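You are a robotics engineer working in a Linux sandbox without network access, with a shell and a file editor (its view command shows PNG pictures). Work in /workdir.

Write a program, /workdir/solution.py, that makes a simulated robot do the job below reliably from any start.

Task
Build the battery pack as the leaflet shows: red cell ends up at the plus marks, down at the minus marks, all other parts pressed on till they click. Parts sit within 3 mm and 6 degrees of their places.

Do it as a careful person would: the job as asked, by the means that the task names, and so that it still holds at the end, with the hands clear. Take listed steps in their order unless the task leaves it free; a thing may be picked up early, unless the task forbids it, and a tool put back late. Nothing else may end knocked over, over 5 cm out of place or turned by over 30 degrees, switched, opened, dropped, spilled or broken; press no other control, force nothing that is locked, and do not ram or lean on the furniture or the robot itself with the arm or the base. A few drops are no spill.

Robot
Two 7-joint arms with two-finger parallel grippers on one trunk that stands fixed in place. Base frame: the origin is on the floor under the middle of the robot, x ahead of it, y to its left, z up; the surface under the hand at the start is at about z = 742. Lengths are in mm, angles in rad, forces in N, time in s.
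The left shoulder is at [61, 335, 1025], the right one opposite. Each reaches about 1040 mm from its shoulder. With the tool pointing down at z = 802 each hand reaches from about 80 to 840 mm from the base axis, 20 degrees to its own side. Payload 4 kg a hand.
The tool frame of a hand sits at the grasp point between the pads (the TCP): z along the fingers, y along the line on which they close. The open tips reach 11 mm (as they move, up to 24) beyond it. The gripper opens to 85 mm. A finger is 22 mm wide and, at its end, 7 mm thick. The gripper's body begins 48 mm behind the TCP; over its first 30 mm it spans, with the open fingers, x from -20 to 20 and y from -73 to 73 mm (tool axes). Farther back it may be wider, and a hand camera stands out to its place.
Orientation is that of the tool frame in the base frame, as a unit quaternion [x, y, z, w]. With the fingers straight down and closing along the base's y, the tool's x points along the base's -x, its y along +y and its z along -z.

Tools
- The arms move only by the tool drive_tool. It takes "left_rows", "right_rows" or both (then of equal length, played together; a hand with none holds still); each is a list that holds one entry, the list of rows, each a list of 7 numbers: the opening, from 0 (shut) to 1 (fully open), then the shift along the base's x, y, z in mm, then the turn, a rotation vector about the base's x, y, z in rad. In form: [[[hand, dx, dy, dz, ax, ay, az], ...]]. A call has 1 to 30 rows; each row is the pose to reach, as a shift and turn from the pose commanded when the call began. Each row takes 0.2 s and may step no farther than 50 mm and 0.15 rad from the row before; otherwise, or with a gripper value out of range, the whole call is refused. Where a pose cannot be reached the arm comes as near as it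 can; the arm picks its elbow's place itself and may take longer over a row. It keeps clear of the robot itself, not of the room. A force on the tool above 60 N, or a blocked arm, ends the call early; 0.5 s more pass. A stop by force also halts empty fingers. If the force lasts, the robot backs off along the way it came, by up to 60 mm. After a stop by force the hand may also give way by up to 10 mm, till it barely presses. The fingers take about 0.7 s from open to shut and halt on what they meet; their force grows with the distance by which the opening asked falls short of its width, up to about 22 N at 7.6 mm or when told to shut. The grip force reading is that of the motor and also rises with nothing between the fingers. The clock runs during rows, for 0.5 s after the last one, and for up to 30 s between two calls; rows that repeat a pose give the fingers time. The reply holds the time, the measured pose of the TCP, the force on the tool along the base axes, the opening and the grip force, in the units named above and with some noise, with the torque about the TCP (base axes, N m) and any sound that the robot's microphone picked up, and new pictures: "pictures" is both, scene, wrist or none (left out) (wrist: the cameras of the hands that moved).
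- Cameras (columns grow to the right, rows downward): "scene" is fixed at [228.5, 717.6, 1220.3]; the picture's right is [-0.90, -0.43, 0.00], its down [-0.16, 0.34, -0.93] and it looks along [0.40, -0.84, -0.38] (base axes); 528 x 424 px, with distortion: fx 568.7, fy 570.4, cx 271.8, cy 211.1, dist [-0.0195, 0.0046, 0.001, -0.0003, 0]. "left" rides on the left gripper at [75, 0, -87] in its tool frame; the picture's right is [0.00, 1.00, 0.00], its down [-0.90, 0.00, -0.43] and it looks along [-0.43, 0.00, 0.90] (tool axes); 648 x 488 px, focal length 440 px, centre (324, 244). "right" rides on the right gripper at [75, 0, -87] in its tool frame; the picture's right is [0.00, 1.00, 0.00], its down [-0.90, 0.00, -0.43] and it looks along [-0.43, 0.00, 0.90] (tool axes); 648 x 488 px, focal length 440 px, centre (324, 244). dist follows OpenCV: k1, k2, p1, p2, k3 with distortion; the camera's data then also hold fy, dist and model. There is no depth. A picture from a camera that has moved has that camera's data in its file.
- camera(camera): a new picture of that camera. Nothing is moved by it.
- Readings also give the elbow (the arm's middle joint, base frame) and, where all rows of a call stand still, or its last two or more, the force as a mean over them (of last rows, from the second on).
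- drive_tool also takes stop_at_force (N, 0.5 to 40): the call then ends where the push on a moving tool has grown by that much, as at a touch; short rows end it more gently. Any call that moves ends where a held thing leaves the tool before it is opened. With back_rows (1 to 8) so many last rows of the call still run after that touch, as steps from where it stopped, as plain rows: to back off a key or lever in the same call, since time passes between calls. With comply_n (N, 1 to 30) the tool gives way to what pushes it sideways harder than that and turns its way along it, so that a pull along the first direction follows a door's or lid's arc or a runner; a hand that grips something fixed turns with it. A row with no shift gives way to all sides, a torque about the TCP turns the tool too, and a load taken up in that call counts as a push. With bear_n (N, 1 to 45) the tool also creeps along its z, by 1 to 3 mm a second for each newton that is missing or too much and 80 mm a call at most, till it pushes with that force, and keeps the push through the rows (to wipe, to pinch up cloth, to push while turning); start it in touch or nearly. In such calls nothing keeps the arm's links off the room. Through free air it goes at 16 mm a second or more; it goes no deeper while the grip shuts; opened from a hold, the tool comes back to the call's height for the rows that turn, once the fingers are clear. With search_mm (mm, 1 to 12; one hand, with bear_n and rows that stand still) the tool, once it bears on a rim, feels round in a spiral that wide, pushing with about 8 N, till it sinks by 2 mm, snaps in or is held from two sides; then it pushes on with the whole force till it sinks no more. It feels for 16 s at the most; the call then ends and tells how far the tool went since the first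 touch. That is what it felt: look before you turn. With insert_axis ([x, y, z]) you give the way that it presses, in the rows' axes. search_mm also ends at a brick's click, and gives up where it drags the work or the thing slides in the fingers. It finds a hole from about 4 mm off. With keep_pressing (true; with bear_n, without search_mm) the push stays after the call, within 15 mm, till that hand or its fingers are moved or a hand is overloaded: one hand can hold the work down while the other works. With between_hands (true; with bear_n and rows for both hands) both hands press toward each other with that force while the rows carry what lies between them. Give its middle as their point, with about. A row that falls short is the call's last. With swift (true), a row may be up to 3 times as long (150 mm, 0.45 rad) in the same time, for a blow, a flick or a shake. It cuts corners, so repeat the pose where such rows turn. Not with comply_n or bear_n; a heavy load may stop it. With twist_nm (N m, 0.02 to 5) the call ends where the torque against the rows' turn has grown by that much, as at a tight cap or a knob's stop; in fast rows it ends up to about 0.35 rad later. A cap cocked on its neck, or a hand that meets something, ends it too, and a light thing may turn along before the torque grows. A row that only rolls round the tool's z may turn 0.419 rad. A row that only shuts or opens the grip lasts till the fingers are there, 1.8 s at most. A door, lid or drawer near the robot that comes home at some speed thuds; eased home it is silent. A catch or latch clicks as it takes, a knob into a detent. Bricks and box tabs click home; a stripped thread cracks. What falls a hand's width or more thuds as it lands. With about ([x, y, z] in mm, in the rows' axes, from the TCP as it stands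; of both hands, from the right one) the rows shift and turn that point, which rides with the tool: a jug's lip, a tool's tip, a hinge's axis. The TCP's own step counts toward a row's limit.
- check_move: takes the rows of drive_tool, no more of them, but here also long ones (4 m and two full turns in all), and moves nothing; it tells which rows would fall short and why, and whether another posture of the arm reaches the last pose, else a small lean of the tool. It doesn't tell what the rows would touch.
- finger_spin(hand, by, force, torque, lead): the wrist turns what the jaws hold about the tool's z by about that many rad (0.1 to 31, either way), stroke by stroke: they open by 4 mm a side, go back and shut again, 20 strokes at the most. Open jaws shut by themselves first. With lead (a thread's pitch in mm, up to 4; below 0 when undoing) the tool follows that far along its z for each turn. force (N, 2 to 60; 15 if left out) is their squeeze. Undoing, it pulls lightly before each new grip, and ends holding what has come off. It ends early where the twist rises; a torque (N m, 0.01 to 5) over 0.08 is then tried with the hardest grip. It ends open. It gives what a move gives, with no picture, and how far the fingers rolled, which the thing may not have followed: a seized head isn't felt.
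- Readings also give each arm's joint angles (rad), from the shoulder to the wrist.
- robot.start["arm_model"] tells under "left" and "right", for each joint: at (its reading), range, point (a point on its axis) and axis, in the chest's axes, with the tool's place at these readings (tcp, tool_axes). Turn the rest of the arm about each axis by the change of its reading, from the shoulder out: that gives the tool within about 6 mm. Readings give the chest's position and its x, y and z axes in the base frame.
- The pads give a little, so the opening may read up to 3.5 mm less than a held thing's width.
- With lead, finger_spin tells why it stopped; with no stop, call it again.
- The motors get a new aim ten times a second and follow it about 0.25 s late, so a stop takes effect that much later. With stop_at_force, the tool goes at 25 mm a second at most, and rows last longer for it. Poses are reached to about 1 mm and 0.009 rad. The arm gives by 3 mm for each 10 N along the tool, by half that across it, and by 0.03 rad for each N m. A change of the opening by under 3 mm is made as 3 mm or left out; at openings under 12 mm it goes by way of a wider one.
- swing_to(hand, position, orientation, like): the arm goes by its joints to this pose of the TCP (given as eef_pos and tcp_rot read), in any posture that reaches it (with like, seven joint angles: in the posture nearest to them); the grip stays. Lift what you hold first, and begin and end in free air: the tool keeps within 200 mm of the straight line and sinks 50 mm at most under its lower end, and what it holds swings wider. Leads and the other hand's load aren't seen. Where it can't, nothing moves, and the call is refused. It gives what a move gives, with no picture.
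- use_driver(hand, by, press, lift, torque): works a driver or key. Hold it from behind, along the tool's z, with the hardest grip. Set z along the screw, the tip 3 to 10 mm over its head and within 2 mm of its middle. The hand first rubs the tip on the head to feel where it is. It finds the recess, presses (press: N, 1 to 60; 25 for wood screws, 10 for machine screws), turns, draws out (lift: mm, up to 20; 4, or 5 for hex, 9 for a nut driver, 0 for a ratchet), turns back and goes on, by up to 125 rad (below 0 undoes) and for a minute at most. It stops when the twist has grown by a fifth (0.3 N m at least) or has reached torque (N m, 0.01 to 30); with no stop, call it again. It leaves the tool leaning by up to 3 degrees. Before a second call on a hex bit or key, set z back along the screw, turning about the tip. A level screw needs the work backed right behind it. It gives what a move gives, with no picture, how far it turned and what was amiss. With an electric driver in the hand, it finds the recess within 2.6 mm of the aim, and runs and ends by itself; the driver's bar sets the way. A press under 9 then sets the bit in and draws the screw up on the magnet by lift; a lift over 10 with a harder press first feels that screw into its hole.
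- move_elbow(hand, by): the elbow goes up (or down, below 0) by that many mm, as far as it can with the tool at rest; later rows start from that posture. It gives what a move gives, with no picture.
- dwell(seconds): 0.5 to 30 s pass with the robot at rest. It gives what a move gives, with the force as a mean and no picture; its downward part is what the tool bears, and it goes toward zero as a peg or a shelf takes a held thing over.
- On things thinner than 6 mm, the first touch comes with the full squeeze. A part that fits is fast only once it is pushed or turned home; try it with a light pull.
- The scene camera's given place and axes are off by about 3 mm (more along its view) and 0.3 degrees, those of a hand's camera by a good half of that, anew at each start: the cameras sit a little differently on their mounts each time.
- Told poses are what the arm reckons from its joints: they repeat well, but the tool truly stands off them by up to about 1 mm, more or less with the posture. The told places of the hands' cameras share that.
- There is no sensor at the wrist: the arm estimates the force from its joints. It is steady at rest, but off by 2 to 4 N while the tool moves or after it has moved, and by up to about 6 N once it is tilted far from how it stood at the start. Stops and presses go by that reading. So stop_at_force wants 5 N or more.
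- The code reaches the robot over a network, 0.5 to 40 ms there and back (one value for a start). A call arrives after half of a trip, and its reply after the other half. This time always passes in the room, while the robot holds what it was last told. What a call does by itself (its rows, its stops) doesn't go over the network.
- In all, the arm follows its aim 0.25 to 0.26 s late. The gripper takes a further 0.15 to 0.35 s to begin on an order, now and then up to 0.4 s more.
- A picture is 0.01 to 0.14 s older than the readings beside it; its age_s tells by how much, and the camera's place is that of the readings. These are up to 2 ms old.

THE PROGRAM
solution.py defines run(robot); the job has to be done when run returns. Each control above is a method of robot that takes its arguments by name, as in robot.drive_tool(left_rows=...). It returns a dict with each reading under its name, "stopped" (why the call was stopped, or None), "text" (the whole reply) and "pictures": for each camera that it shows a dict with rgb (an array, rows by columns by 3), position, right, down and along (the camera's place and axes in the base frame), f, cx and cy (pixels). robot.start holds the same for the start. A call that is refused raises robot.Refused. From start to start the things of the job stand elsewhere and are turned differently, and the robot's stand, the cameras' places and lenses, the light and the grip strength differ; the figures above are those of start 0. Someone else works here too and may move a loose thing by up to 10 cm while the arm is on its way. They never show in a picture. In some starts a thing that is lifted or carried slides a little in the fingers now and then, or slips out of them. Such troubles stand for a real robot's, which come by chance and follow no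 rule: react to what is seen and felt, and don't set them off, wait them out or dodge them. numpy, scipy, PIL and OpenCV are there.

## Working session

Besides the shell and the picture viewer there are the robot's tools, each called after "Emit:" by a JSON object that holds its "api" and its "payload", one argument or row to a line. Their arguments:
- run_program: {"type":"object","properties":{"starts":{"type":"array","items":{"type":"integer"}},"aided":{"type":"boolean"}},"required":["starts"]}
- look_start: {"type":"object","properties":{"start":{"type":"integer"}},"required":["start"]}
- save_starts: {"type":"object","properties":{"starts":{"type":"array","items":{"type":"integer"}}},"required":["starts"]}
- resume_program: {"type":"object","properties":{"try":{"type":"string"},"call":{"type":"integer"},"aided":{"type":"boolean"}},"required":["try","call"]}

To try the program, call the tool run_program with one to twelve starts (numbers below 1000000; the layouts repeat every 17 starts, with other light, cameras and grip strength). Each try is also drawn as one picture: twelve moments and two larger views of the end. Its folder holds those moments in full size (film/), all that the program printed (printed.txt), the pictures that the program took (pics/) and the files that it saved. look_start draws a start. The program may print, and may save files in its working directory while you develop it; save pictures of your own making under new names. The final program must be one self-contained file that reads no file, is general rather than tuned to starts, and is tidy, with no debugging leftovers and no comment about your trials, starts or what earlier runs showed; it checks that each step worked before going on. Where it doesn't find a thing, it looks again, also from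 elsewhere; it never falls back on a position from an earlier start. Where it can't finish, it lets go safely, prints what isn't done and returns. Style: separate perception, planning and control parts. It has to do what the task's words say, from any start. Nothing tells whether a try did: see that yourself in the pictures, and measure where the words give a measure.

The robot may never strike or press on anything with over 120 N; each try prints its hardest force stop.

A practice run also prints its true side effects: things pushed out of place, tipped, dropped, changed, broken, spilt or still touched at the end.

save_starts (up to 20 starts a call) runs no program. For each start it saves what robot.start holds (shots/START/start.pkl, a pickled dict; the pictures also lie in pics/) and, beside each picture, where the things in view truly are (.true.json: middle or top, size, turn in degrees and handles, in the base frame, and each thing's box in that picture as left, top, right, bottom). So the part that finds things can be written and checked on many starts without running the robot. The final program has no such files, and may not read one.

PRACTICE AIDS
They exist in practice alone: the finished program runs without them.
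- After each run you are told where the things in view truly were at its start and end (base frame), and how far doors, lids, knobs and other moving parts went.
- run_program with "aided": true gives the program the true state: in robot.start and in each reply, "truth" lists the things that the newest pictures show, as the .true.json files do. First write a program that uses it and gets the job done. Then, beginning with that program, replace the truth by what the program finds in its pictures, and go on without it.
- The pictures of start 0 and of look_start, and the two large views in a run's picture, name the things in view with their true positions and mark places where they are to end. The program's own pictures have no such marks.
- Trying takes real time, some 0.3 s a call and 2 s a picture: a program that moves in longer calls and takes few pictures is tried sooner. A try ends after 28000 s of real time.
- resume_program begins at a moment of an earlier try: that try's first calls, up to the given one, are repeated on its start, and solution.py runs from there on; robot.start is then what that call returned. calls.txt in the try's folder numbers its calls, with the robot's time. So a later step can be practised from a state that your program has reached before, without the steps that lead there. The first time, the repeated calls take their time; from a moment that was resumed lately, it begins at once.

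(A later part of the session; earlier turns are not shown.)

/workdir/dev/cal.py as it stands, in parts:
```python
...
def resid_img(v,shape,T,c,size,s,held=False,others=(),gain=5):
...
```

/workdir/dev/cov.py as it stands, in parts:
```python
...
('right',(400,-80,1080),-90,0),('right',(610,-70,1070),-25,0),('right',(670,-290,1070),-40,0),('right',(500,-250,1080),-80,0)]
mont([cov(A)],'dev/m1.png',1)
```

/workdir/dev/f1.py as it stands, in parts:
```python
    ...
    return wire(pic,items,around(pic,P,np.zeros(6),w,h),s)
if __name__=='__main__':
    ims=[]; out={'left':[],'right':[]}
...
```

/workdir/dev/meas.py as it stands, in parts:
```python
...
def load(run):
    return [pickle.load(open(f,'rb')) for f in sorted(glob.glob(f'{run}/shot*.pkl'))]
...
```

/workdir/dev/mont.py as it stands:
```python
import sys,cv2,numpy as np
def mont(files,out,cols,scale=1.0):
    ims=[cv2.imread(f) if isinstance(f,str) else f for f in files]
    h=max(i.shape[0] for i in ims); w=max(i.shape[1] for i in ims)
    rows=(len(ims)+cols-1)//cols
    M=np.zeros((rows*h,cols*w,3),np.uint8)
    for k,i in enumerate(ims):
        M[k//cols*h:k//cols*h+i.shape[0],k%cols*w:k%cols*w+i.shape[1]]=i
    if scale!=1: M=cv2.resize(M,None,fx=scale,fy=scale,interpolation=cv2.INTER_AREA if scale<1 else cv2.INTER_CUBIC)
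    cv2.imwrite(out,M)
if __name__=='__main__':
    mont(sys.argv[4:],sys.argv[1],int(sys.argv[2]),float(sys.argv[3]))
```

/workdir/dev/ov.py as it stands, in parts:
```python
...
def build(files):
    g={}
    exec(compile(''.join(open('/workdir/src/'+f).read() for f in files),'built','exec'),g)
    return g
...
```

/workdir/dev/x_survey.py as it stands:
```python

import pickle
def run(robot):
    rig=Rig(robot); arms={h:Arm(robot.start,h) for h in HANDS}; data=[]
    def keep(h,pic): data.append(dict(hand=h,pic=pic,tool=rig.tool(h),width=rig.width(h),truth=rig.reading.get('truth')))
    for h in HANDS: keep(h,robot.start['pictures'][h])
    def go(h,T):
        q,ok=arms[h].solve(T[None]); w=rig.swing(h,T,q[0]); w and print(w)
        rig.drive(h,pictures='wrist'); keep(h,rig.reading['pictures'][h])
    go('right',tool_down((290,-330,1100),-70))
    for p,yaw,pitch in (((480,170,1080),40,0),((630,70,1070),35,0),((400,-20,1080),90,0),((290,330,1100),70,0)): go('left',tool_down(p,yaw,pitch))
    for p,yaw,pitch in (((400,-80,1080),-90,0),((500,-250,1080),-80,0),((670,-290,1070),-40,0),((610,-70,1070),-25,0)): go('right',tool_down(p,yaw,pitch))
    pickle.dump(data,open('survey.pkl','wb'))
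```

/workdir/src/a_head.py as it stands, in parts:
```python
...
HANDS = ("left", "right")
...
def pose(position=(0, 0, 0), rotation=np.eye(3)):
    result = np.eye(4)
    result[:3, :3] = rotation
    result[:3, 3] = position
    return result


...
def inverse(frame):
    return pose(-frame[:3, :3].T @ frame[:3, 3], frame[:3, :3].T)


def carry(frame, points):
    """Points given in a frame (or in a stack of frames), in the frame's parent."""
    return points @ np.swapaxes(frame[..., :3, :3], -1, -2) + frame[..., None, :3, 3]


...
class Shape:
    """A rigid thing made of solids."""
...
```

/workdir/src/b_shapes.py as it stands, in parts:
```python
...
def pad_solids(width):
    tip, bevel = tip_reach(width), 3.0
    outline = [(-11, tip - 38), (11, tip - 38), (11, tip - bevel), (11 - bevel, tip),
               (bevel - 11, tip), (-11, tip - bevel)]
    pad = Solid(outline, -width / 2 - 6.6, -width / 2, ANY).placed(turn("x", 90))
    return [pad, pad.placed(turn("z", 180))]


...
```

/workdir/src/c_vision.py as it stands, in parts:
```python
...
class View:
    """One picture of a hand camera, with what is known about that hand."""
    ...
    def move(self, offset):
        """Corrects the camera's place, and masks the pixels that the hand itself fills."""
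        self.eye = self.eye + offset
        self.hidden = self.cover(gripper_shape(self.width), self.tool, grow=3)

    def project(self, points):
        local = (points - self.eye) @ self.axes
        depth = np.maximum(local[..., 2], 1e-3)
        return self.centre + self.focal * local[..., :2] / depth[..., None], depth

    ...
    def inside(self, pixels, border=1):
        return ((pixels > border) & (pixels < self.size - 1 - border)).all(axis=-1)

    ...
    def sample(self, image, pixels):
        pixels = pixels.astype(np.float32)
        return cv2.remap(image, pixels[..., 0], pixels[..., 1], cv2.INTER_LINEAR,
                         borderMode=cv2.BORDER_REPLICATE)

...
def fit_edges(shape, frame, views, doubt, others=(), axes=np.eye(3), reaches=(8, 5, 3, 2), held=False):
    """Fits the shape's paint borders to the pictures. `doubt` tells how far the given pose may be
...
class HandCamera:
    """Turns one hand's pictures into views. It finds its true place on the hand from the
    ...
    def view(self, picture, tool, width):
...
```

Emit:
{"api": "run_program", "payload": {
  "starts": [9,10,11,12,13,14,15,16],
  "aided": true
}}

```text
start 9: the program ran to its end; ended at 46 s after 18 calls; force stops 0; side effects: none; picture: runs/013_start9/film.png
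truly, at the start (base frame, mm): battery pack base middle [397.0, -73.0, 783.0], turned -19.0 degrees; teal battery cell middle [583.0, 61.0, 777.0], turned -97.0 degrees; teal battery cell middle [556.0, 187.0, 781.0], turned -89.0 degrees; teal battery cell middle [596.0, 187.0, 781.0], turned -89.0 degrees; teal battery cell middle [703.0, 184.0, 752.0], turned 95.0 degrees; teal battery cell middle [536.0, 234.0, 781.0], turned -89.0 degrees; teal battery cell middle [576.0, 235.0, 781.0], turned -89.0 degrees; teal battery cell middle [646.0, 234.0, 781.0], turned 146.0 degrees; upper cell holder middle [634.0, -11.0, 751.0], turned -93.0 degrees; blue cell link middle [750.0, -315.0, 753.0], turned 90.0 degrees; blue cell link middle [396.0, -237.0, 751.0], turned 169.0 degrees; blue cell link middle [467.0, -297.0, 753.0], turned -45.0 degrees; red terminal cap middle [580.0, -347.0, 756.0], turned 111.0 degrees; green protection module middle [833.0, -301.0, 752.0], turned -85.0 degrees; orange blade fuse middle [627.0, -192.0, 747.0], turned -40.0 degrees; cell rack middle [576.0, 211.0, 752.0], turned 1.0 degrees
truly, at the end (base frame, mm): battery pack base middle [397.0, -73.0, 783.0], turned -19.0 degrees; teal battery cell middle [583.0, 61.0, 777.0], turned -97.0 degrees; teal battery cell middle [556.0, 187.0, 781.0], turned -89.0 degrees; teal battery cell middle [596.0, 187.0, 781.0], turned -89.0 degrees; teal battery cell middle [703.0, 184.0, 752.0], turned 95.0 degrees; teal battery cell middle [536.0, 234.0, 781.0], turned -89.0 degrees; teal battery cell middle [576.0, 235.0, 781.0], turned -89.0 degrees; teal battery cell middle [646.0, 234.0, 781.0], turned 146.0 degrees; upper cell holder middle [634.0, -11.0, 751.0], turned -93.0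 degrees; blue cell link middle [750.0, -315.0, 753.0], turned 90.0 degrees; blue cell link middle [396.0, -237.0, 751.0], turned 169.0 degrees; blue cell link middle [467.0, -297.0, 753.0], turned -45.0 degrees; red terminal cap middle [580.0, -347.0, 756.0], turned 111.0 degrees; green protection module middle [833.0, -301.0, 752.0], turned -85.0 degrees; orange blade fuse middle [627.0, -192.0, 747.0], turned -40.0 degrees; leaflet middle [841.0, -13.0, 875.0], turned -89.0 degrees

start 10: the program ran to its end; ended at 34 s after 18 calls; force stops 0; side effects: none; picture: runs/013_start10/film.png
truly, at the start (base frame, mm): battery pack base middle [545.0, -90.0, 783.0], turned -96.0 degrees; teal battery cell middle [500.0, 147.0, 781.0], turned -89.0 degrees; teal battery cell middle [540.0, 147.0, 781.0], turned -89.0 degrees; teal battery cell middle [580.0, 148.0, 781.0], turned -89.0 degrees; teal battery cell middle [686.0, 163.0, 777.0], turned 154.0 degrees; teal battery cell middle [519.0, 195.0, 781.0], turned -89.0 degrees; teal battery cell middle [559.0, 195.0, 781.0], turned -89.0 degrees; teal battery cell middle [717.0, 247.0, 777.0], turned -22.0 degrees; upper cell holder middle [663.0, -14.0, 751.0], turned -83.0 degrees; blue cell link middle [610.0, -332.0, 753.0], turned 126.0 degrees; blue cell link middle [532.0, -345.0, 753.0], turned -81.0 degrees; blue cell link middle [381.0, -153.0, 751.0], turned -170.0 degrees; red terminal cap middle [421.0, -253.0, 754.0], turned 161.0 degrees; green protection module middle [430.0, 39.0, 750.0], turned -31.0 degrees; orange blade fuse middle [768.0, -308.0, 747.0], turned 75.0 degrees; fuse stand middle [673.0, -227.0, 750.0], turned 0.0 degrees
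truly, at the end (base frame, mm): battery pack base middle [545.0, -90.0, 783.0], turned -96.0 degrees; teal battery cell middle [500.0, 147.0, 781.0], turned -89.0 degrees; teal battery cell middle [540.0, 147.0, 781.0], turned -89.0 degrees; teal battery cell middle [580.0, 148.0, 781.0], turned -89.0 degrees; teal battery cell middle [686.0, 163.0, 777.0], turned 154.0 degrees; teal battery cell middle [519.0, 195.0, 781.0], turned -89.0 degrees; teal battery cell middle [559.0, 195.0, 781.0], turned -89.0 degrees; teal battery cell middle [717.0, 247.0, 777.0], turned -22.0 degrees; upper cell holder middle [663.0, -14.0, 751.0], turned -83.0 degrees; blue cell link middle [610.0, -332.0, 753.0], turned 126.0 degrees; blue cell link middle [532.0, -345.0, 753.0], turned -81.0 degrees; blue cell link middle [381.0, -153.0, 751.0], turned -170.0 degrees; red terminal cap middle [421.0, -253.0, 754.0], turned 161.0 degrees; green protection module middle [430.0, 39.0, 750.0], turned -31.0 degrees; orange blade fuse middle [768.0, -308.0, 747.0], turned 75.0 degrees; leaflet middle [850.0, -27.0, 875.0], turned -93.0 degrees

start 11: the program ran to its end; ended at 36 s after 18 calls; force stops 0; side effects: none; picture: runs/013_start11/film.png
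truly, at the start (base frame, mm): battery pack base middle [519.0, -41.0, 783.0], turned -10.0 degrees; teal battery cell middle [453.0, 93.0, 775.0], turned 11.0 degrees; teal battery cell middle [653.0, 117.0, 781.0], turned -90.0 degrees; teal battery cell middle [693.0, 117.0, 781.0], turned -90.0 degrees; teal battery cell middle [817.0, 87.0, 777.0], turned -88.0 degrees; teal battery cell middle [633.0, 165.0, 781.0], turned -90.0 degrees; teal battery cell middle [673.0, 165.0, 781.0], turned -90.0 degrees; teal battery cell middle [751.0, 169.0, 781.0], turned -176.0 degrees; upper cell holder middle [763.0, -43.0, 751.0], turned -95.0 degrees; blue cell link middle [505.0, -200.0, 751.0], turned -89.0 degrees; blue cell link middle [611.0, -223.0, 753.0], turned 169.0 degrees; blue cell link middle [450.0, -385.0, 751.0], turned -156.0 degrees; red terminal cap middle [754.0, -366.0, 756.0], turned 153.0 degrees; green protection module middle [829.0, -438.0, 752.0], turned 106.0 degrees; orange blade fuse middle [698.0, -154.0, 747.0], turned -27.0 degrees; white spacer bar middle [633.0, 286.0, 754.0], turned -93.0 degrees
truly, at the end (base frame, mm): battery pack base middle [519.0, -41.0, 783.0], turned -10.0 degrees; teal battery cell middle [453.0, 93.0, 775.0], turned 11.0 degrees; teal battery cell middle [653.0, 117.0, 781.0], turned -90.0 degrees; teal battery cell middle [693.0, 117.0, 781.0], turned -90.0 degrees; teal battery cell middle [817.0, 87.0, 777.0], turned -88.0 degrees; teal battery cell middle [633.0, 165.0, 781.0], turned -90.0 degrees; teal battery cell middle [673.0, 165.0, 781.0], turned -90.0 degrees; teal battery cell middle [751.0, 169.0, 781.0], turned -176.0 degrees; upper cell holder middle [763.0, -43.0, 751.0], turned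 -95.0 degrees; blue cell link middle [505.0, -200.0, 751.0], turned -89.0 degrees; blue cell link middle [611.0, -223.0, 753.0], turned 169.0 degrees; blue cell link middle [450.0, -385.0, 751.0], turned -156.0 degrees; red terminal cap middle [754.0, -366.0, 756.0], turned 153.0 degrees; green protection module middle [829.0, -438.0, 752.0], turned 106.0 degrees; orange blade fuse middle [698.0, -154.0, 747.0], turned -27.0 degrees; cell rack middle [673.0, 141.0, 752.0], turned 0.0 degrees

start 12: the program ran to its end; ended at 35 s after 18 calls; force stops 0; side effects: none; picture: runs/013_start12/film.png
truly, at the start (base frame, mm): battery pack base middle [583.0, -56.0, 783.0], turned -95.0 degrees; teal battery cell middle [499.0, 89.0, 777.0], turned -45.0 degrees; teal battery cell middle [477.0, 191.0, 752.0], turned 91.0 degrees; teal battery cell middle [626.0, 172.0, 781.0], turned -88.0 degrees; teal battery cell middle [654.0, 109.0, 753.0], turned -10.0 degrees; teal battery cell middle [565.0, 217.0, 781.0], turned -88.0 degrees; teal battery cell middle [604.0, 219.0, 781.0], turned -88.0 degrees; teal battery cell middle [667.0, 236.0, 781.0], turned -3.0 degrees; upper cell holder middle [687.0, -33.0, 751.0], turned -86.0 degrees; blue cell link middle [484.0, 17.0, 753.0], turned 48.0 degrees; blue cell link middle [380.0, -32.0, 751.0], turned -113.0 degrees; blue cell link middle [559.0, -365.0, 753.0], turned 129.0 degrees; red terminal cap middle [500.0, -299.0, 756.0], turned -136.0 degrees; green protection module middle [721.0, -294.0, 752.0], turned 5.0 degrees; orange blade fuse middle [368.0, -123.0, 745.0], turned -174.0 degrees; fuse stand middle [688.0, -267.0, 750.0], turned -6.0 degrees
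truly, at the end (base frame, mm): battery pack base middle [583.0, -56.0, 783.0], turned -95.0 degrees; teal battery cell middle [499.0, 89.0, 777.0], turned -45.0 degrees; teal battery cell middle [477.0, 191.0, 752.0], turned 91.0 degrees; teal battery cell middle [626.0, 172.0, 781.0], turned -88.0 degrees; teal battery cell middle [654.0, 109.0, 753.0], turned -10.0 degrees; teal battery cell middle [565.0, 217.0, 781.0], turned -88.0 degrees; teal battery cell middle [604.0, 219.0, 781.0], turned -88.0 degrees; teal battery cell middle [667.0, 236.0, 781.0], turned -3.0 degrees; upper cell holder middle [687.0, -33.0, 751.0], turned -86.0 degrees; blue cell link middle [484.0, 17.0, 753.0], turned 48.0 degrees; blue cell link middle [380.0, -32.0, 751.0], turned -113.0 degrees; blue cell link middle [559.0, -365.0, 753.0], turned 129.0 degrees; red terminal cap middle [500.0, -299.0, 756.0], turned -136.0 degrees; green protection module middle [721.0, -294.0, 752.0], turned 5.0 degrees; leaflet middle [852.0, -99.0, 875.0], turned -91.0 degrees; fuse stand middle [688.0, -267.0, 750.0], turned -6.0 degrees

start 13: the program ran to its end; ended at 35 s after 18 calls; force stops 0; side effects: none; picture: runs/013_start13/film.png
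truly, at the start (base frame, mm): battery pack base middle [492.0, -171.0, 783.0], turned -130.0 degrees; teal battery cell middle [611.0, 70.0, 777.0], turned 97.0 degrees; teal battery cell middle [677.0, -23.0, 777.0], turned -7.0 degrees; teal battery cell middle [693.0, 167.0, 781.0], turned -90.0 degrees; teal battery cell middle [805.0, 151.0, 777.0], turned 118.0 degrees; teal battery cell middle [633.0, 215.0, 781.0], turned -90.0 degrees; teal battery cell middle [673.0, 215.0, 781.0], turned -90.0 degrees; teal battery cell middle [815.0, 227.0, 777.0], turned 53.0 degrees; upper cell holder middle [803.0, -2.0, 751.0], turned 82.0 degrees; blue cell link middle [445.0, -360.0, 751.0], turned -175.0 degrees; blue cell link middle [928.0, -328.0, 753.0], turned 68.0 degrees; blue cell link middle [722.0, -62.0, 753.0], turned -74.0 degrees; red terminal cap middle [771.0, -391.0, 756.0], turned 167.0 degrees; green protection module middle [695.0, -408.0, 752.0], turned 24.0 degrees; orange blade fuse middle [750.0, -322.0, 747.0], turned 35.0 degrees; cell rack middle [673.0, 191.0, 752.0], turned 0.0 degrees
truly, at the end (base frame, mm): battery pack base middle [492.0, -171.0, 783.0], turned -130.0 degrees; teal battery cell middle [611.0, 70.0, 777.0], turned 97.0 degrees; teal battery cell middle [677.0, -23.0, 777.0], turned -7.0 degrees; teal battery cell middle [693.0, 167.0, 781.0], turned -90.0 degrees; teal battery cell middle [805.0, 151.0, 777.0], turned 118.0 degrees; teal battery cell middle [633.0, 215.0, 781.0], turned -90.0 degrees; teal battery cell middle [673.0, 215.0, 781.0], turned -90.0 degrees; teal battery cell middle [815.0, 227.0, 777.0], turned 53.0 degrees; upper cell holder middle [803.0, -2.0, 751.0], turned 82.0 degrees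; blue cell link middle [445.0, -360.0, 751.0], turned -175.0 degrees; blue cell link middle [928.0, -328.0, 753.0], turned 68.0 degrees; blue cell link middle [722.0, -62.0, 753.0], turned -74.0 degrees; red terminal cap middle [771.0, -391.0, 756.0], turned 167.0 degrees; green protection module middle [695.0, -408.0, 752.0], turned 24.0 degrees; orange blade fuse middle [750.0, -322.0, 747.0], turned 35.0 degrees; fuse stand middle [773.0, -227.0, 750.0], turned 0.0 degrees

start 14: the program ran to its end; ended at 45 s after 18 calls; force stops 0; side effects: none; picture: runs/013_start14/film.png
truly, at the start (base frame, mm): battery pack base middle [643.0, -172.0, 783.0], turned 88.0 degrees; teal battery cell middle [562.0, 52.0, 777.0], turned 67.0 degrees; teal battery cell middle [591.0, 136.0, 781.0], turned -88.0 degrees; teal battery cell middle [631.0, 137.0, 781.0], turned -88.0 degrees; teal battery cell middle [774.0, 14.0, 777.0], turned -53.0 degrees; teal battery cell middle [569.0, 183.0, 781.0], turned -88.0 degrees; teal battery cell middle [609.0, 184.0, 781.0], turned -88.0 degrees; teal battery cell middle [638.0, 85.0, 777.0], turned 115.0 degrees; upper cell holder middle [720.0, -88.0, 751.0], turned -92.0 degrees; blue cell link middle [748.0, -438.0, 753.0], turned -42.0 degrees; blue cell link middle [731.0, -367.0, 753.0], turned -3.0 degrees; blue cell link middle [463.0, -280.0, 751.0], turned 20.0 degrees; red terminal cap middle [687.0, -423.0, 756.0], turned 23.0 degrees; green protection module middle [451.0, -81.0, 750.0], turned 41.0 degrees; orange blade fuse middle [563.0, -199.0, 747.0], turned -153.0 degrees; cell rack middle [610.0, 160.0, 752.0], turned 2.0 degrees
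truly, at the end (base frame, mm): battery pack base middle [643.0, -172.0, 783.0], turned 88.0 degrees; teal battery cell middle [562.0, 52.0, 777.0], turned 67.0 degrees; teal battery cell middle [591.0, 136.0, 781.0], turned -88.0 degrees; teal battery cell middle [631.0, 137.0, 781.0], turned -88.0 degrees; teal battery cell middle [774.0, 14.0, 777.0], turned -53.0 degrees; teal battery cell middle [569.0, 183.0, 781.0], turned -88.0 degrees; teal battery cell middle [609.0, 184.0, 781.0], turned -88.0 degrees; teal battery cell middle [638.0, 85.0, 777.0], turned 115.0 degrees; upper cell holder middle [720.0, -88.0, 751.0], turned -92.0 degrees; blue cell link middle [748.0, -438.0, 753.0], turned -42.0 degrees; blue cell link middle [731.0, -367.0, 753.0], turned -3.0 degrees; blue cell link middle [463.0, -280.0, 751.0], turned 20.0 degrees; red terminal cap middle [687.0, -423.0, 756.0], turned 23.0 degrees; green protection module middle [451.0, -81.0, 750.0], turned 41.0 degrees; orange blade fuse middle [563.0, -199.0, 747.0], turned -153.0 degrees; cell rack middle [610.0, 160.0, 752.0], turned 2.0 degrees

start 15: the program ran to its end; ended at 44 s after 18 calls; force stops 0; side effects: none; picture: runs/013_start15/film.png
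truly, at the start (base frame, mm): battery pack base middle [546.0, -205.0, 783.0], turned -87.0 degrees; teal battery cell middle [326.0, -40.0, 775.0], turned -104.0 degrees; teal battery cell middle [603.0, 50.0, 781.0], turned -91.0 degrees; teal battery cell middle [643.0, 50.0, 781.0], turned -91.0 degrees; teal battery cell middle [682.0, 49.0, 781.0], turned -91.0 degrees; teal battery cell middle [583.0, 98.0, 781.0], turned -91.0 degrees; teal battery cell middle [623.0, 98.0, 781.0], turned -91.0 degrees; teal battery cell middle [635.0, 207.0, 777.0], turned -78.0 degrees; upper cell holder middle [432.0, -115.0, 750.0], turned 72.0 degrees; blue cell link middle [519.0, -543.0, 753.0], turned -44.0 degrees; blue cell link middle [545.0, -454.0, 753.0], turned 146.0 degrees; blue cell link middle [409.0, -468.0, 751.0], turned 57.0 degrees; red terminal cap middle [658.0, -486.0, 756.0], turned -118.0 degrees; green protection module middle [668.0, -135.0, 752.0], turned 82.0 degrees; orange blade fuse middle [789.0, -358.0, 747.0], turned -123.0 degrees; fuse stand middle [673.0, -327.0, 750.0], turned 0.0 degrees
truly, at the end (base frame, mm): battery pack base middle [546.0, -205.0, 783.0], turned -87.0 degrees; teal battery cell middle [326.0, -40.0, 775.0], turned -104.0 degrees; teal battery cell middle [603.0, 50.0, 781.0], turned -91.0 degrees; teal battery cell middle [643.0, 50.0, 781.0], turned -91.0 degrees; teal battery cell middle [682.0, 49.0, 781.0], turned -91.0 degrees; teal battery cell middle [583.0, 98.0, 781.0], turned -91.0 degrees; teal battery cell middle [623.0, 98.0, 781.0], turned -91.0 degrees; teal battery cell middle [635.0, 207.0, 777.0], turned -78.0 degrees; upper cell holder middle [432.0, -115.0, 750.0], turned 72.0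 degrees; blue cell link middle [519.0, -543.0, 753.0], turned -44.0 degrees; blue cell link middle [409.0, -468.0, 751.0], turned 57.0 degrees; red terminal cap middle [658.0, -486.0, 756.0], turned -118.0 degrees; green protection module middle [668.0, -135.0, 752.0], turned 82.0 degrees; orange blade fuse middle [789.0, -358.0, 747.0], turned -123.0 degrees; leaflet middle [849.0, -70.0, 875.0], turned -93.0 degrees; cell rack middle [623.0, 74.0, 752.0], turned -1.0 degrees

start 16: the program ran to its end; ended at 35 s after 18 calls; force stops 0; side effects: none; picture: runs/013_start16/film.png
truly, at the start (base frame, mm): battery pack base middle [667.0, -72.0, 783.0], turned -92.0 degrees; teal battery cell middle [592.0, 83.0, 777.0], turned 134.0 degrees; teal battery cell middle [618.0, 102.0, 752.0], turned 167.0 degrees; teal battery cell middle [693.0, 167.0, 781.0], turned -90.0 degrees; teal battery cell middle [736.0, 67.0, 777.0], turned -10.0 degrees; teal battery cell middle [633.0, 215.0, 781.0], turned -90.0 degrees; teal battery cell middle [673.0, 215.0, 781.0], turned -90.0 degrees; teal battery cell middle [757.0, 283.0, 753.0], turned -4.0 degrees; upper cell holder middle [790.0, 125.0, 751.0], turned -88.0 degrees; blue cell link middle [467.0, -307.0, 751.0], turned -161.0 degrees; blue cell link middle [563.0, -39.0, 753.0], turned -110.0 degrees; blue cell link middle [749.0, -125.0, 753.0], turned 64.0 degrees; red terminal cap middle [622.0, -294.0, 756.0], turned 169.0 degrees; green protection module middle [435.0, -150.0, 750.0], turned 179.0 degrees; orange blade fuse middle [704.0, -364.0, 747.0], turned 132.0 degrees; white spacer bar middle [633.0, 336.0, 754.0], turned -93.0 degrees
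truly, at the end (base frame, mm): battery pack base middle [667.0, -72.0, 783.0], turned -92.0 degrees; teal battery cell middle [592.0, 83.0, 777.0], turned 134.0 degrees; teal battery cell middle [618.0, 102.0, 752.0], turned 167.0 degrees; teal battery cell middle [693.0, 167.0, 781.0], turned -90.0 degrees; teal battery cell middle [736.0, 67.0, 777.0], turned -10.0 degrees; teal battery cell middle [633.0, 215.0, 781.0], turned -90.0 degrees; teal battery cell middle [673.0, 215.0, 781.0], turned -90.0 degrees; teal battery cell middle [757.0, 283.0, 753.0], turned -4.0 degrees; upper cell holder middle [790.0, 125.0, 751.0], turned -88.0 degrees; blue cell link middle [467.0, -307.0, 751.0], turned -161.0 degrees; blue cell link middle [563.0, -39.0, 753.0], turned -110.0 degrees; blue cell link middle [749.0, -125.0, 753.0], turned 64.0 degrees; red terminal cap middle [622.0, -294.0, 756.0], turned 169.0 degrees; green protection module middle [435.0, -150.0, 750.0], turned 179.0 degrees; orange blade fuse middle [704.0, -364.0, 747.0], turned 132.0 degrees; fuse stand middle [773.0, -227.0, 750.0], turned 0.0 degrees
```

```bash
cd /workdir && mkdir -p data && for s in $(seq 0 16); do cp runs/01[23]_start$s/survey.pkl data/sv$s.pkl; done
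cat > dev/sd.py <<'EOF'
from ov import *
FILES=[f for f in sorted(os.listdir('/workdir/src')) if f[0] in 'abcdef']
globals().update(build(FILES))
def survey(s):
    D=pickle.load(open(f'data/sv{s}.pkl','rb')); cams={h:HandCamera() for h in HANDS}
    for d in D: cams[d['hand']].view(d['pic'],d['tool'],d['width'])
    views=[cams[d['hand']].view(d['pic'],d['tool'],d['width']) for d in D]
    for v,d in zip(views,D): v.pic=d['pic']; v.hand=d['hand']
    th={}
    for d in D:
        for t in d['truth'] or []: th[(t['name'],tuple(t['centre']))]=t
    return views,list(th.values()),cams
if __name__=='__main__':
    ims=[]; names={}
    for s in map(int,sys.argv[1:]):
        views,th,cams=survey(s); print(s,[np.round(np.median(c.offsets,0),1).tolist()+np.round(np.std(c.offsets,0),1).tolist() for c in cams.values()])
        X,Y=np.mgrid[1050:150:-2,600:-680:-2]; P=np.dstack([X,Y,X*0+741.])
        best=np.full(X.shape,1e9); im=np.zeros(X.shape+(3,),np.uint8)
        for v in views:
            px,dep=v.project(P); c=np.clip(px,0,v.size-1).astype(int); d=np.linalg.norm(P[...,:2]-v.eye[:2],axis=-1)
            ok=v.inside(px)&~v.hidden[c[...,1],c[...,0]]&(d<best); best[ok]=d[ok]; im[ok]=(v.sample(v.rgb,px)*255).clip(0,255)[ok][:,::-1]
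        for t in th:
            names[t['name']]=t['size']
            if t['name'] in('leaflet','fuse stand','cell rack'): print('  ',t['name'],t['centre'],t['yaw'])
        for x in range(200,1050,100): cv2.putText(im,str(x),(0,(1050-x)//2+4),0,.4,(0,0,255))
        for y in range(-600,600,100): cv2.putText(im,'|%d'%y,((600-y)//2,12),0,.4,(0,0,255))
        ims.append(im)
    print(names); mont(ims,'dev/m1.png',3)
EOF
python dev/sd.py 0 2 3 4 5 7 8 12 15
```

```text
0 [[0.9, 0.8, 0.3, 0.1, 0.3, 0.3], [-0.3, -2.1, -1.5, 0.2, 0.2, 0.2]]
   cell rack [573.0, 191.0, 752.0] 0.0
   leaflet [844.0, -18.0, 875.0] -85.0
   fuse stand [673.0, -227.0, 750.0] 0.0
2 [[1.1, 1.5, 1.6, 0.3, 0.1, 0.9], [0.3, -0.7, 0.2, 0.2, 0.1, 0.4]]
   cell rack [667.0, 102.0, 752.0] 2.0
   fuse stand [773.0, -327.0, 750.0] 0.0
3 [[0.2, -0.4, 0.4, 0.2, 0.2, 0.2], [-1.7, 0.9, 0.4, 1.0, 1.0, 0.7]]
   cell rack [589.0, 214.0, 752.0] -4.0
   leaflet [828.0, -94.0, 875.0] -89.0
   fuse stand [673.0, -228.0, 750.0] 0.0
4 [[2.4, 0.2, 0.3, 0.1, 0.3, 0.8], [-0.1, -0.8, -2.2, 1.5, 0.7, 1.5]]
   cell rack [641.0, 144.0, 752.0] -3.0
   fuse stand [723.0, -277.0, 750.0] 0.0
   leaflet [881.0, -114.0, 875.0] -91.0
5 [[-1.2, -0.1, 0.1, 0.2, 0.4, 0.1], [-0.6, 0.5, -0.1, 0.1, 0.2, 0.1]]
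   cell rack [573.0, 191.0, 752.0] 0.0
   fuse stand [604.0, -299.0, 750.0] 25.0
   leaflet [841.0, -117.0, 875.0] -96.0
7 [[-2.1, -0.8, 1.9, 1.3, 0.8, 1.4], [-0.0, 0.7, -1.3, 1.2, 0.8, 1.7]]
   cell rack [573.0, 91.0, 752.0] 0.0
   fuse stand [673.0, -328.0, 750.0] 0.0
   leaflet [832.0, -163.0, 875.0] -95.0
8 [[0.1, 0.3, 2.0, 0.3, 0.2, 0.3], [0.3, -1.6, -0.2, 0.2, 0.1, 0.3]]
   cell rack [582.0, 87.0, 752.0] -2.0
   fuse stand [673.0, -327.0, 750.0] 0.0
   leaflet [827.0, -145.0, 875.0] -87.0
12 [[1.1, 0.2, -3.5, 0.3, 0.2, 0.2], [0.3, -0.5, -1.8, 0.3, 0.2, 0.2]]
   fuse stand [688.0, -267.0, 750.0] -6.0
   cell rack [605.0, 195.0, 752.0] 2.0
   leaflet [852.0, -99.0, 875.0] -91.0
15 [[1.3, 0.3, 0.3, 0.1, 0.2, 0.5], [0.0, -1.0, 0.1, 0.1, 0.2, 0.3]]
   fuse stand [673.0, -327.0, 750.0] 0.0
   cell rack [623.0, 74.0, 752.0] -1.0
   leaflet [849.0, -70.0, 875.0] -93.0
{'battery pack base': [358.0, 68.0, 83.0], 'teal battery cell': [21.0, 21.0, 70.0], 'upper cell holder': [242.0, 31.0, 18.0], 'blue cell link': [50.0, 23.0, 23.0], 'red terminal cap': [24.0, 24.0, 29.0], 'green protection module': [30.0, 50.0, 20.0], 'orange blade fuse': [31.0, 10.0, 32.0], 'cell rack': [160.0, 88.0, 20.0], 'leaflet': [420.0, 193.0, 265.0], 'white spacer bar': [12.0, 51.0, 24.0], 'fuse stand': [48.0, 103.0, 16.0], 'bus tap base': [150.0, 90.0, 80.0]}
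```

View /workdir/dev/m1.png

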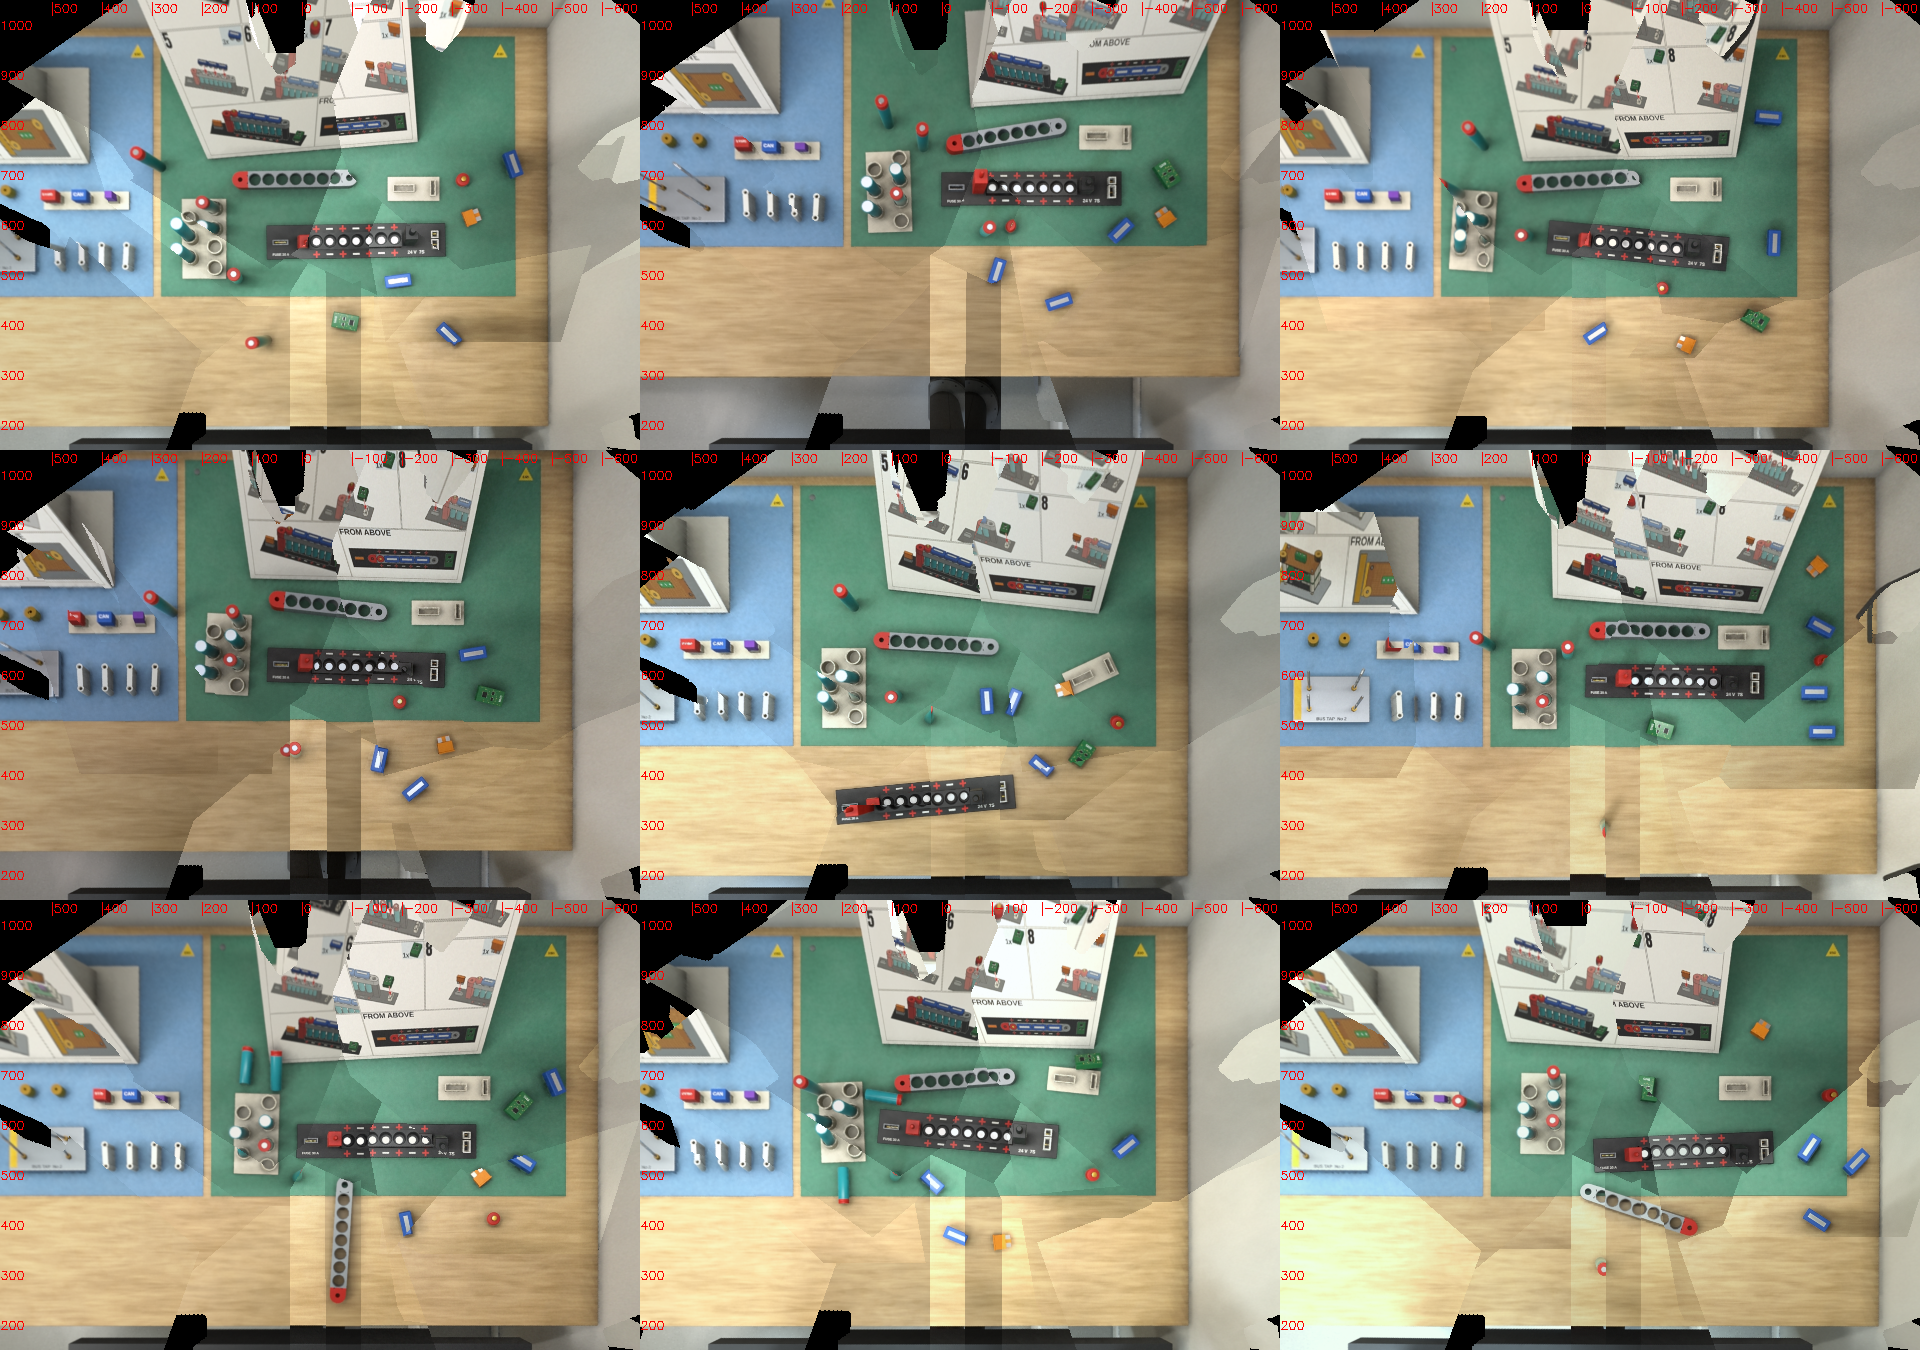

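```bash
cd /workdir && cat > dev/p1.py <<'EOF'
from sd import *
import cal
cal.__dict__.update({k:v for k,v in globals().items() if not k.startswith('__')})
ims=[]
for s in range(17):
    D=pickle.load(open(f'data/sv{s}.pkl','rb')); out=[]
    for h in HANDS:
        dd=[d for d in D if d['hand']==h]; res=[]
        for sub in (dd,dd[::2],dd[1::2]):
            d=sub[-1]; pic=dict(d['pic']); pic['rgb']=np.mean([e['pic']['rgb'] for e in sub],0)
            cam=pose(pic['position'],Rot.from_matrix(np.array([pic['right'],pic['down'],pic['along']]).T).as_matrix())
            v=View(pic,cam,d['tool'],d['width'],np.ones(3,np.float32)); v.move(0); sh=Shape(pad_solids(d['width']))
            T,f,n=fit_edges(sh,d['tool'],[v],[3,3,3,1e-4,1e-4,1e-4],reaches=(14,8,4,2),held=None)
            res.append(np.r_[(inverse(T)@cam)[:3,3]-[75,0,-87],f])
            if sub is dd and s in(3,4,7) : ims.append(cal.resid_img(v,sh,T,carry(T,np.array([[0,-48,0.]]))[0],(170,190),3,None,gain=2)); ims.append(cal.resid_img(v,sh,T,carry(T,np.array([[0,48,0.]]))[0],(170,190),3,None,gain=2))
        out.append(f'{np.round(res[0],1)} d {np.round(res[1]-res[2],1)[:3]}')
    print(s,*out)
mont(ims,'dev/m1.png',4,0.9)
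EOF
python dev/p1.py
```

```text
0 [ 1.2  0.5 -1.2  0.6] d [-0.  -0.2 -0. ] [-0.1 -2.3 -0.7  0.6] d [-0.1  0.  -0. ]
1 [ 0.6 -1.1 -3.   0.6] d [ 0.1 -0.1  0.1] [-0.7 -1.4 -0.6  0.6] d [-0.2  0.1 -0.2]
2 [1.  0.9 0.  0.7] d [ 0.  -0.3 -0.1] [ 0.2 -1.1  1.4  0.6] d [-0.  -0.   0.8]
3 [-0.3 -0.5 -1.3  0.6] d [-0.1  0.2 -0.1] [-2.9  1.1  2.   0.3] d [ 0.  -0.1  0.1]
4 [ 2.1 -0.   0.5  0.6] d [-0.   0.1 -1.6] [-1.7 -2.1  0.5  0.6] d [ 4.1  1.7 -3.6]
5 [-0.7 -0.5 -1.5  0.6] d [-0.1 -0.1 -0.1] [-0.2  0.2  0.7  0.7] d [-0.1  0.   0. ]
6 [ 1.9  1.3 -1.3  0.4] d [-0.8  0.4  0.2] [-0.2  0.9  0.9  0.6] d [ 0.  -0.1 -0.2]
7 [ 1.9  0.6 -2.9  0.4] d [ 1.   0.4 -1.3] [-0.2  0.5 -0.5  0.3] d [-0.7  0.5  1. ]
8 [-0.1  0.5  1.8  0.7] d [ 0.  -0.  -0.1] [ 0.5 -1.   0.5  0.6] d [-0.  -0.1  0. ]
9 [-0.5 -0.4  0.8  0.7] d [-0.1 -0.   0.1] [-0.5  0.1  0.1  0.6] d [ 0.  -0.2 -0.1]
10 [-0.2  0.   0.2  0.6] d [-0.1  0.1 -0.1] [-0.2  1.1 -1.8  0.6] d [0.2 0.2 0.2]
11 [-1.4  1.7 -1.6  0.6] d [0.2 0.  0.1] [ 1.6  0.7 -1.1  0.6] d [-0. -0. -0.]
12 [ 1.5  0.5 -5.   0.6] d [-0.  -0.1  0.2] [ 0.9 -0.5 -0.8  0.6] d [-0.   0.1 -0.1]
13 [-2.2 -0.3  1.9  0.5] d [ 0.  -0.1 -1.4] [-0.7 -1.3 -1.1  0.6] d [-0.1 -0.   0.9]
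14 [ 0.9  0.4 -3.   0.6] d [0.  0.1 0.1] [-1.8  1.2 -1.3  0.6] d [0.1 0.  0.1]
15 [ 1.   0.5 -0.1  0.6] d [-0.1  0.3  0.3] [-0.  -0.7  0.7  0.6] d [0.  0.  0.3]
16 [-0.4 -1.4  0.   0.6] d [ 0.1  0.1 -0. ] [ 0.4 -0.8 -0.5  0.2] d [-0.1 -0.1 -0. ]
```

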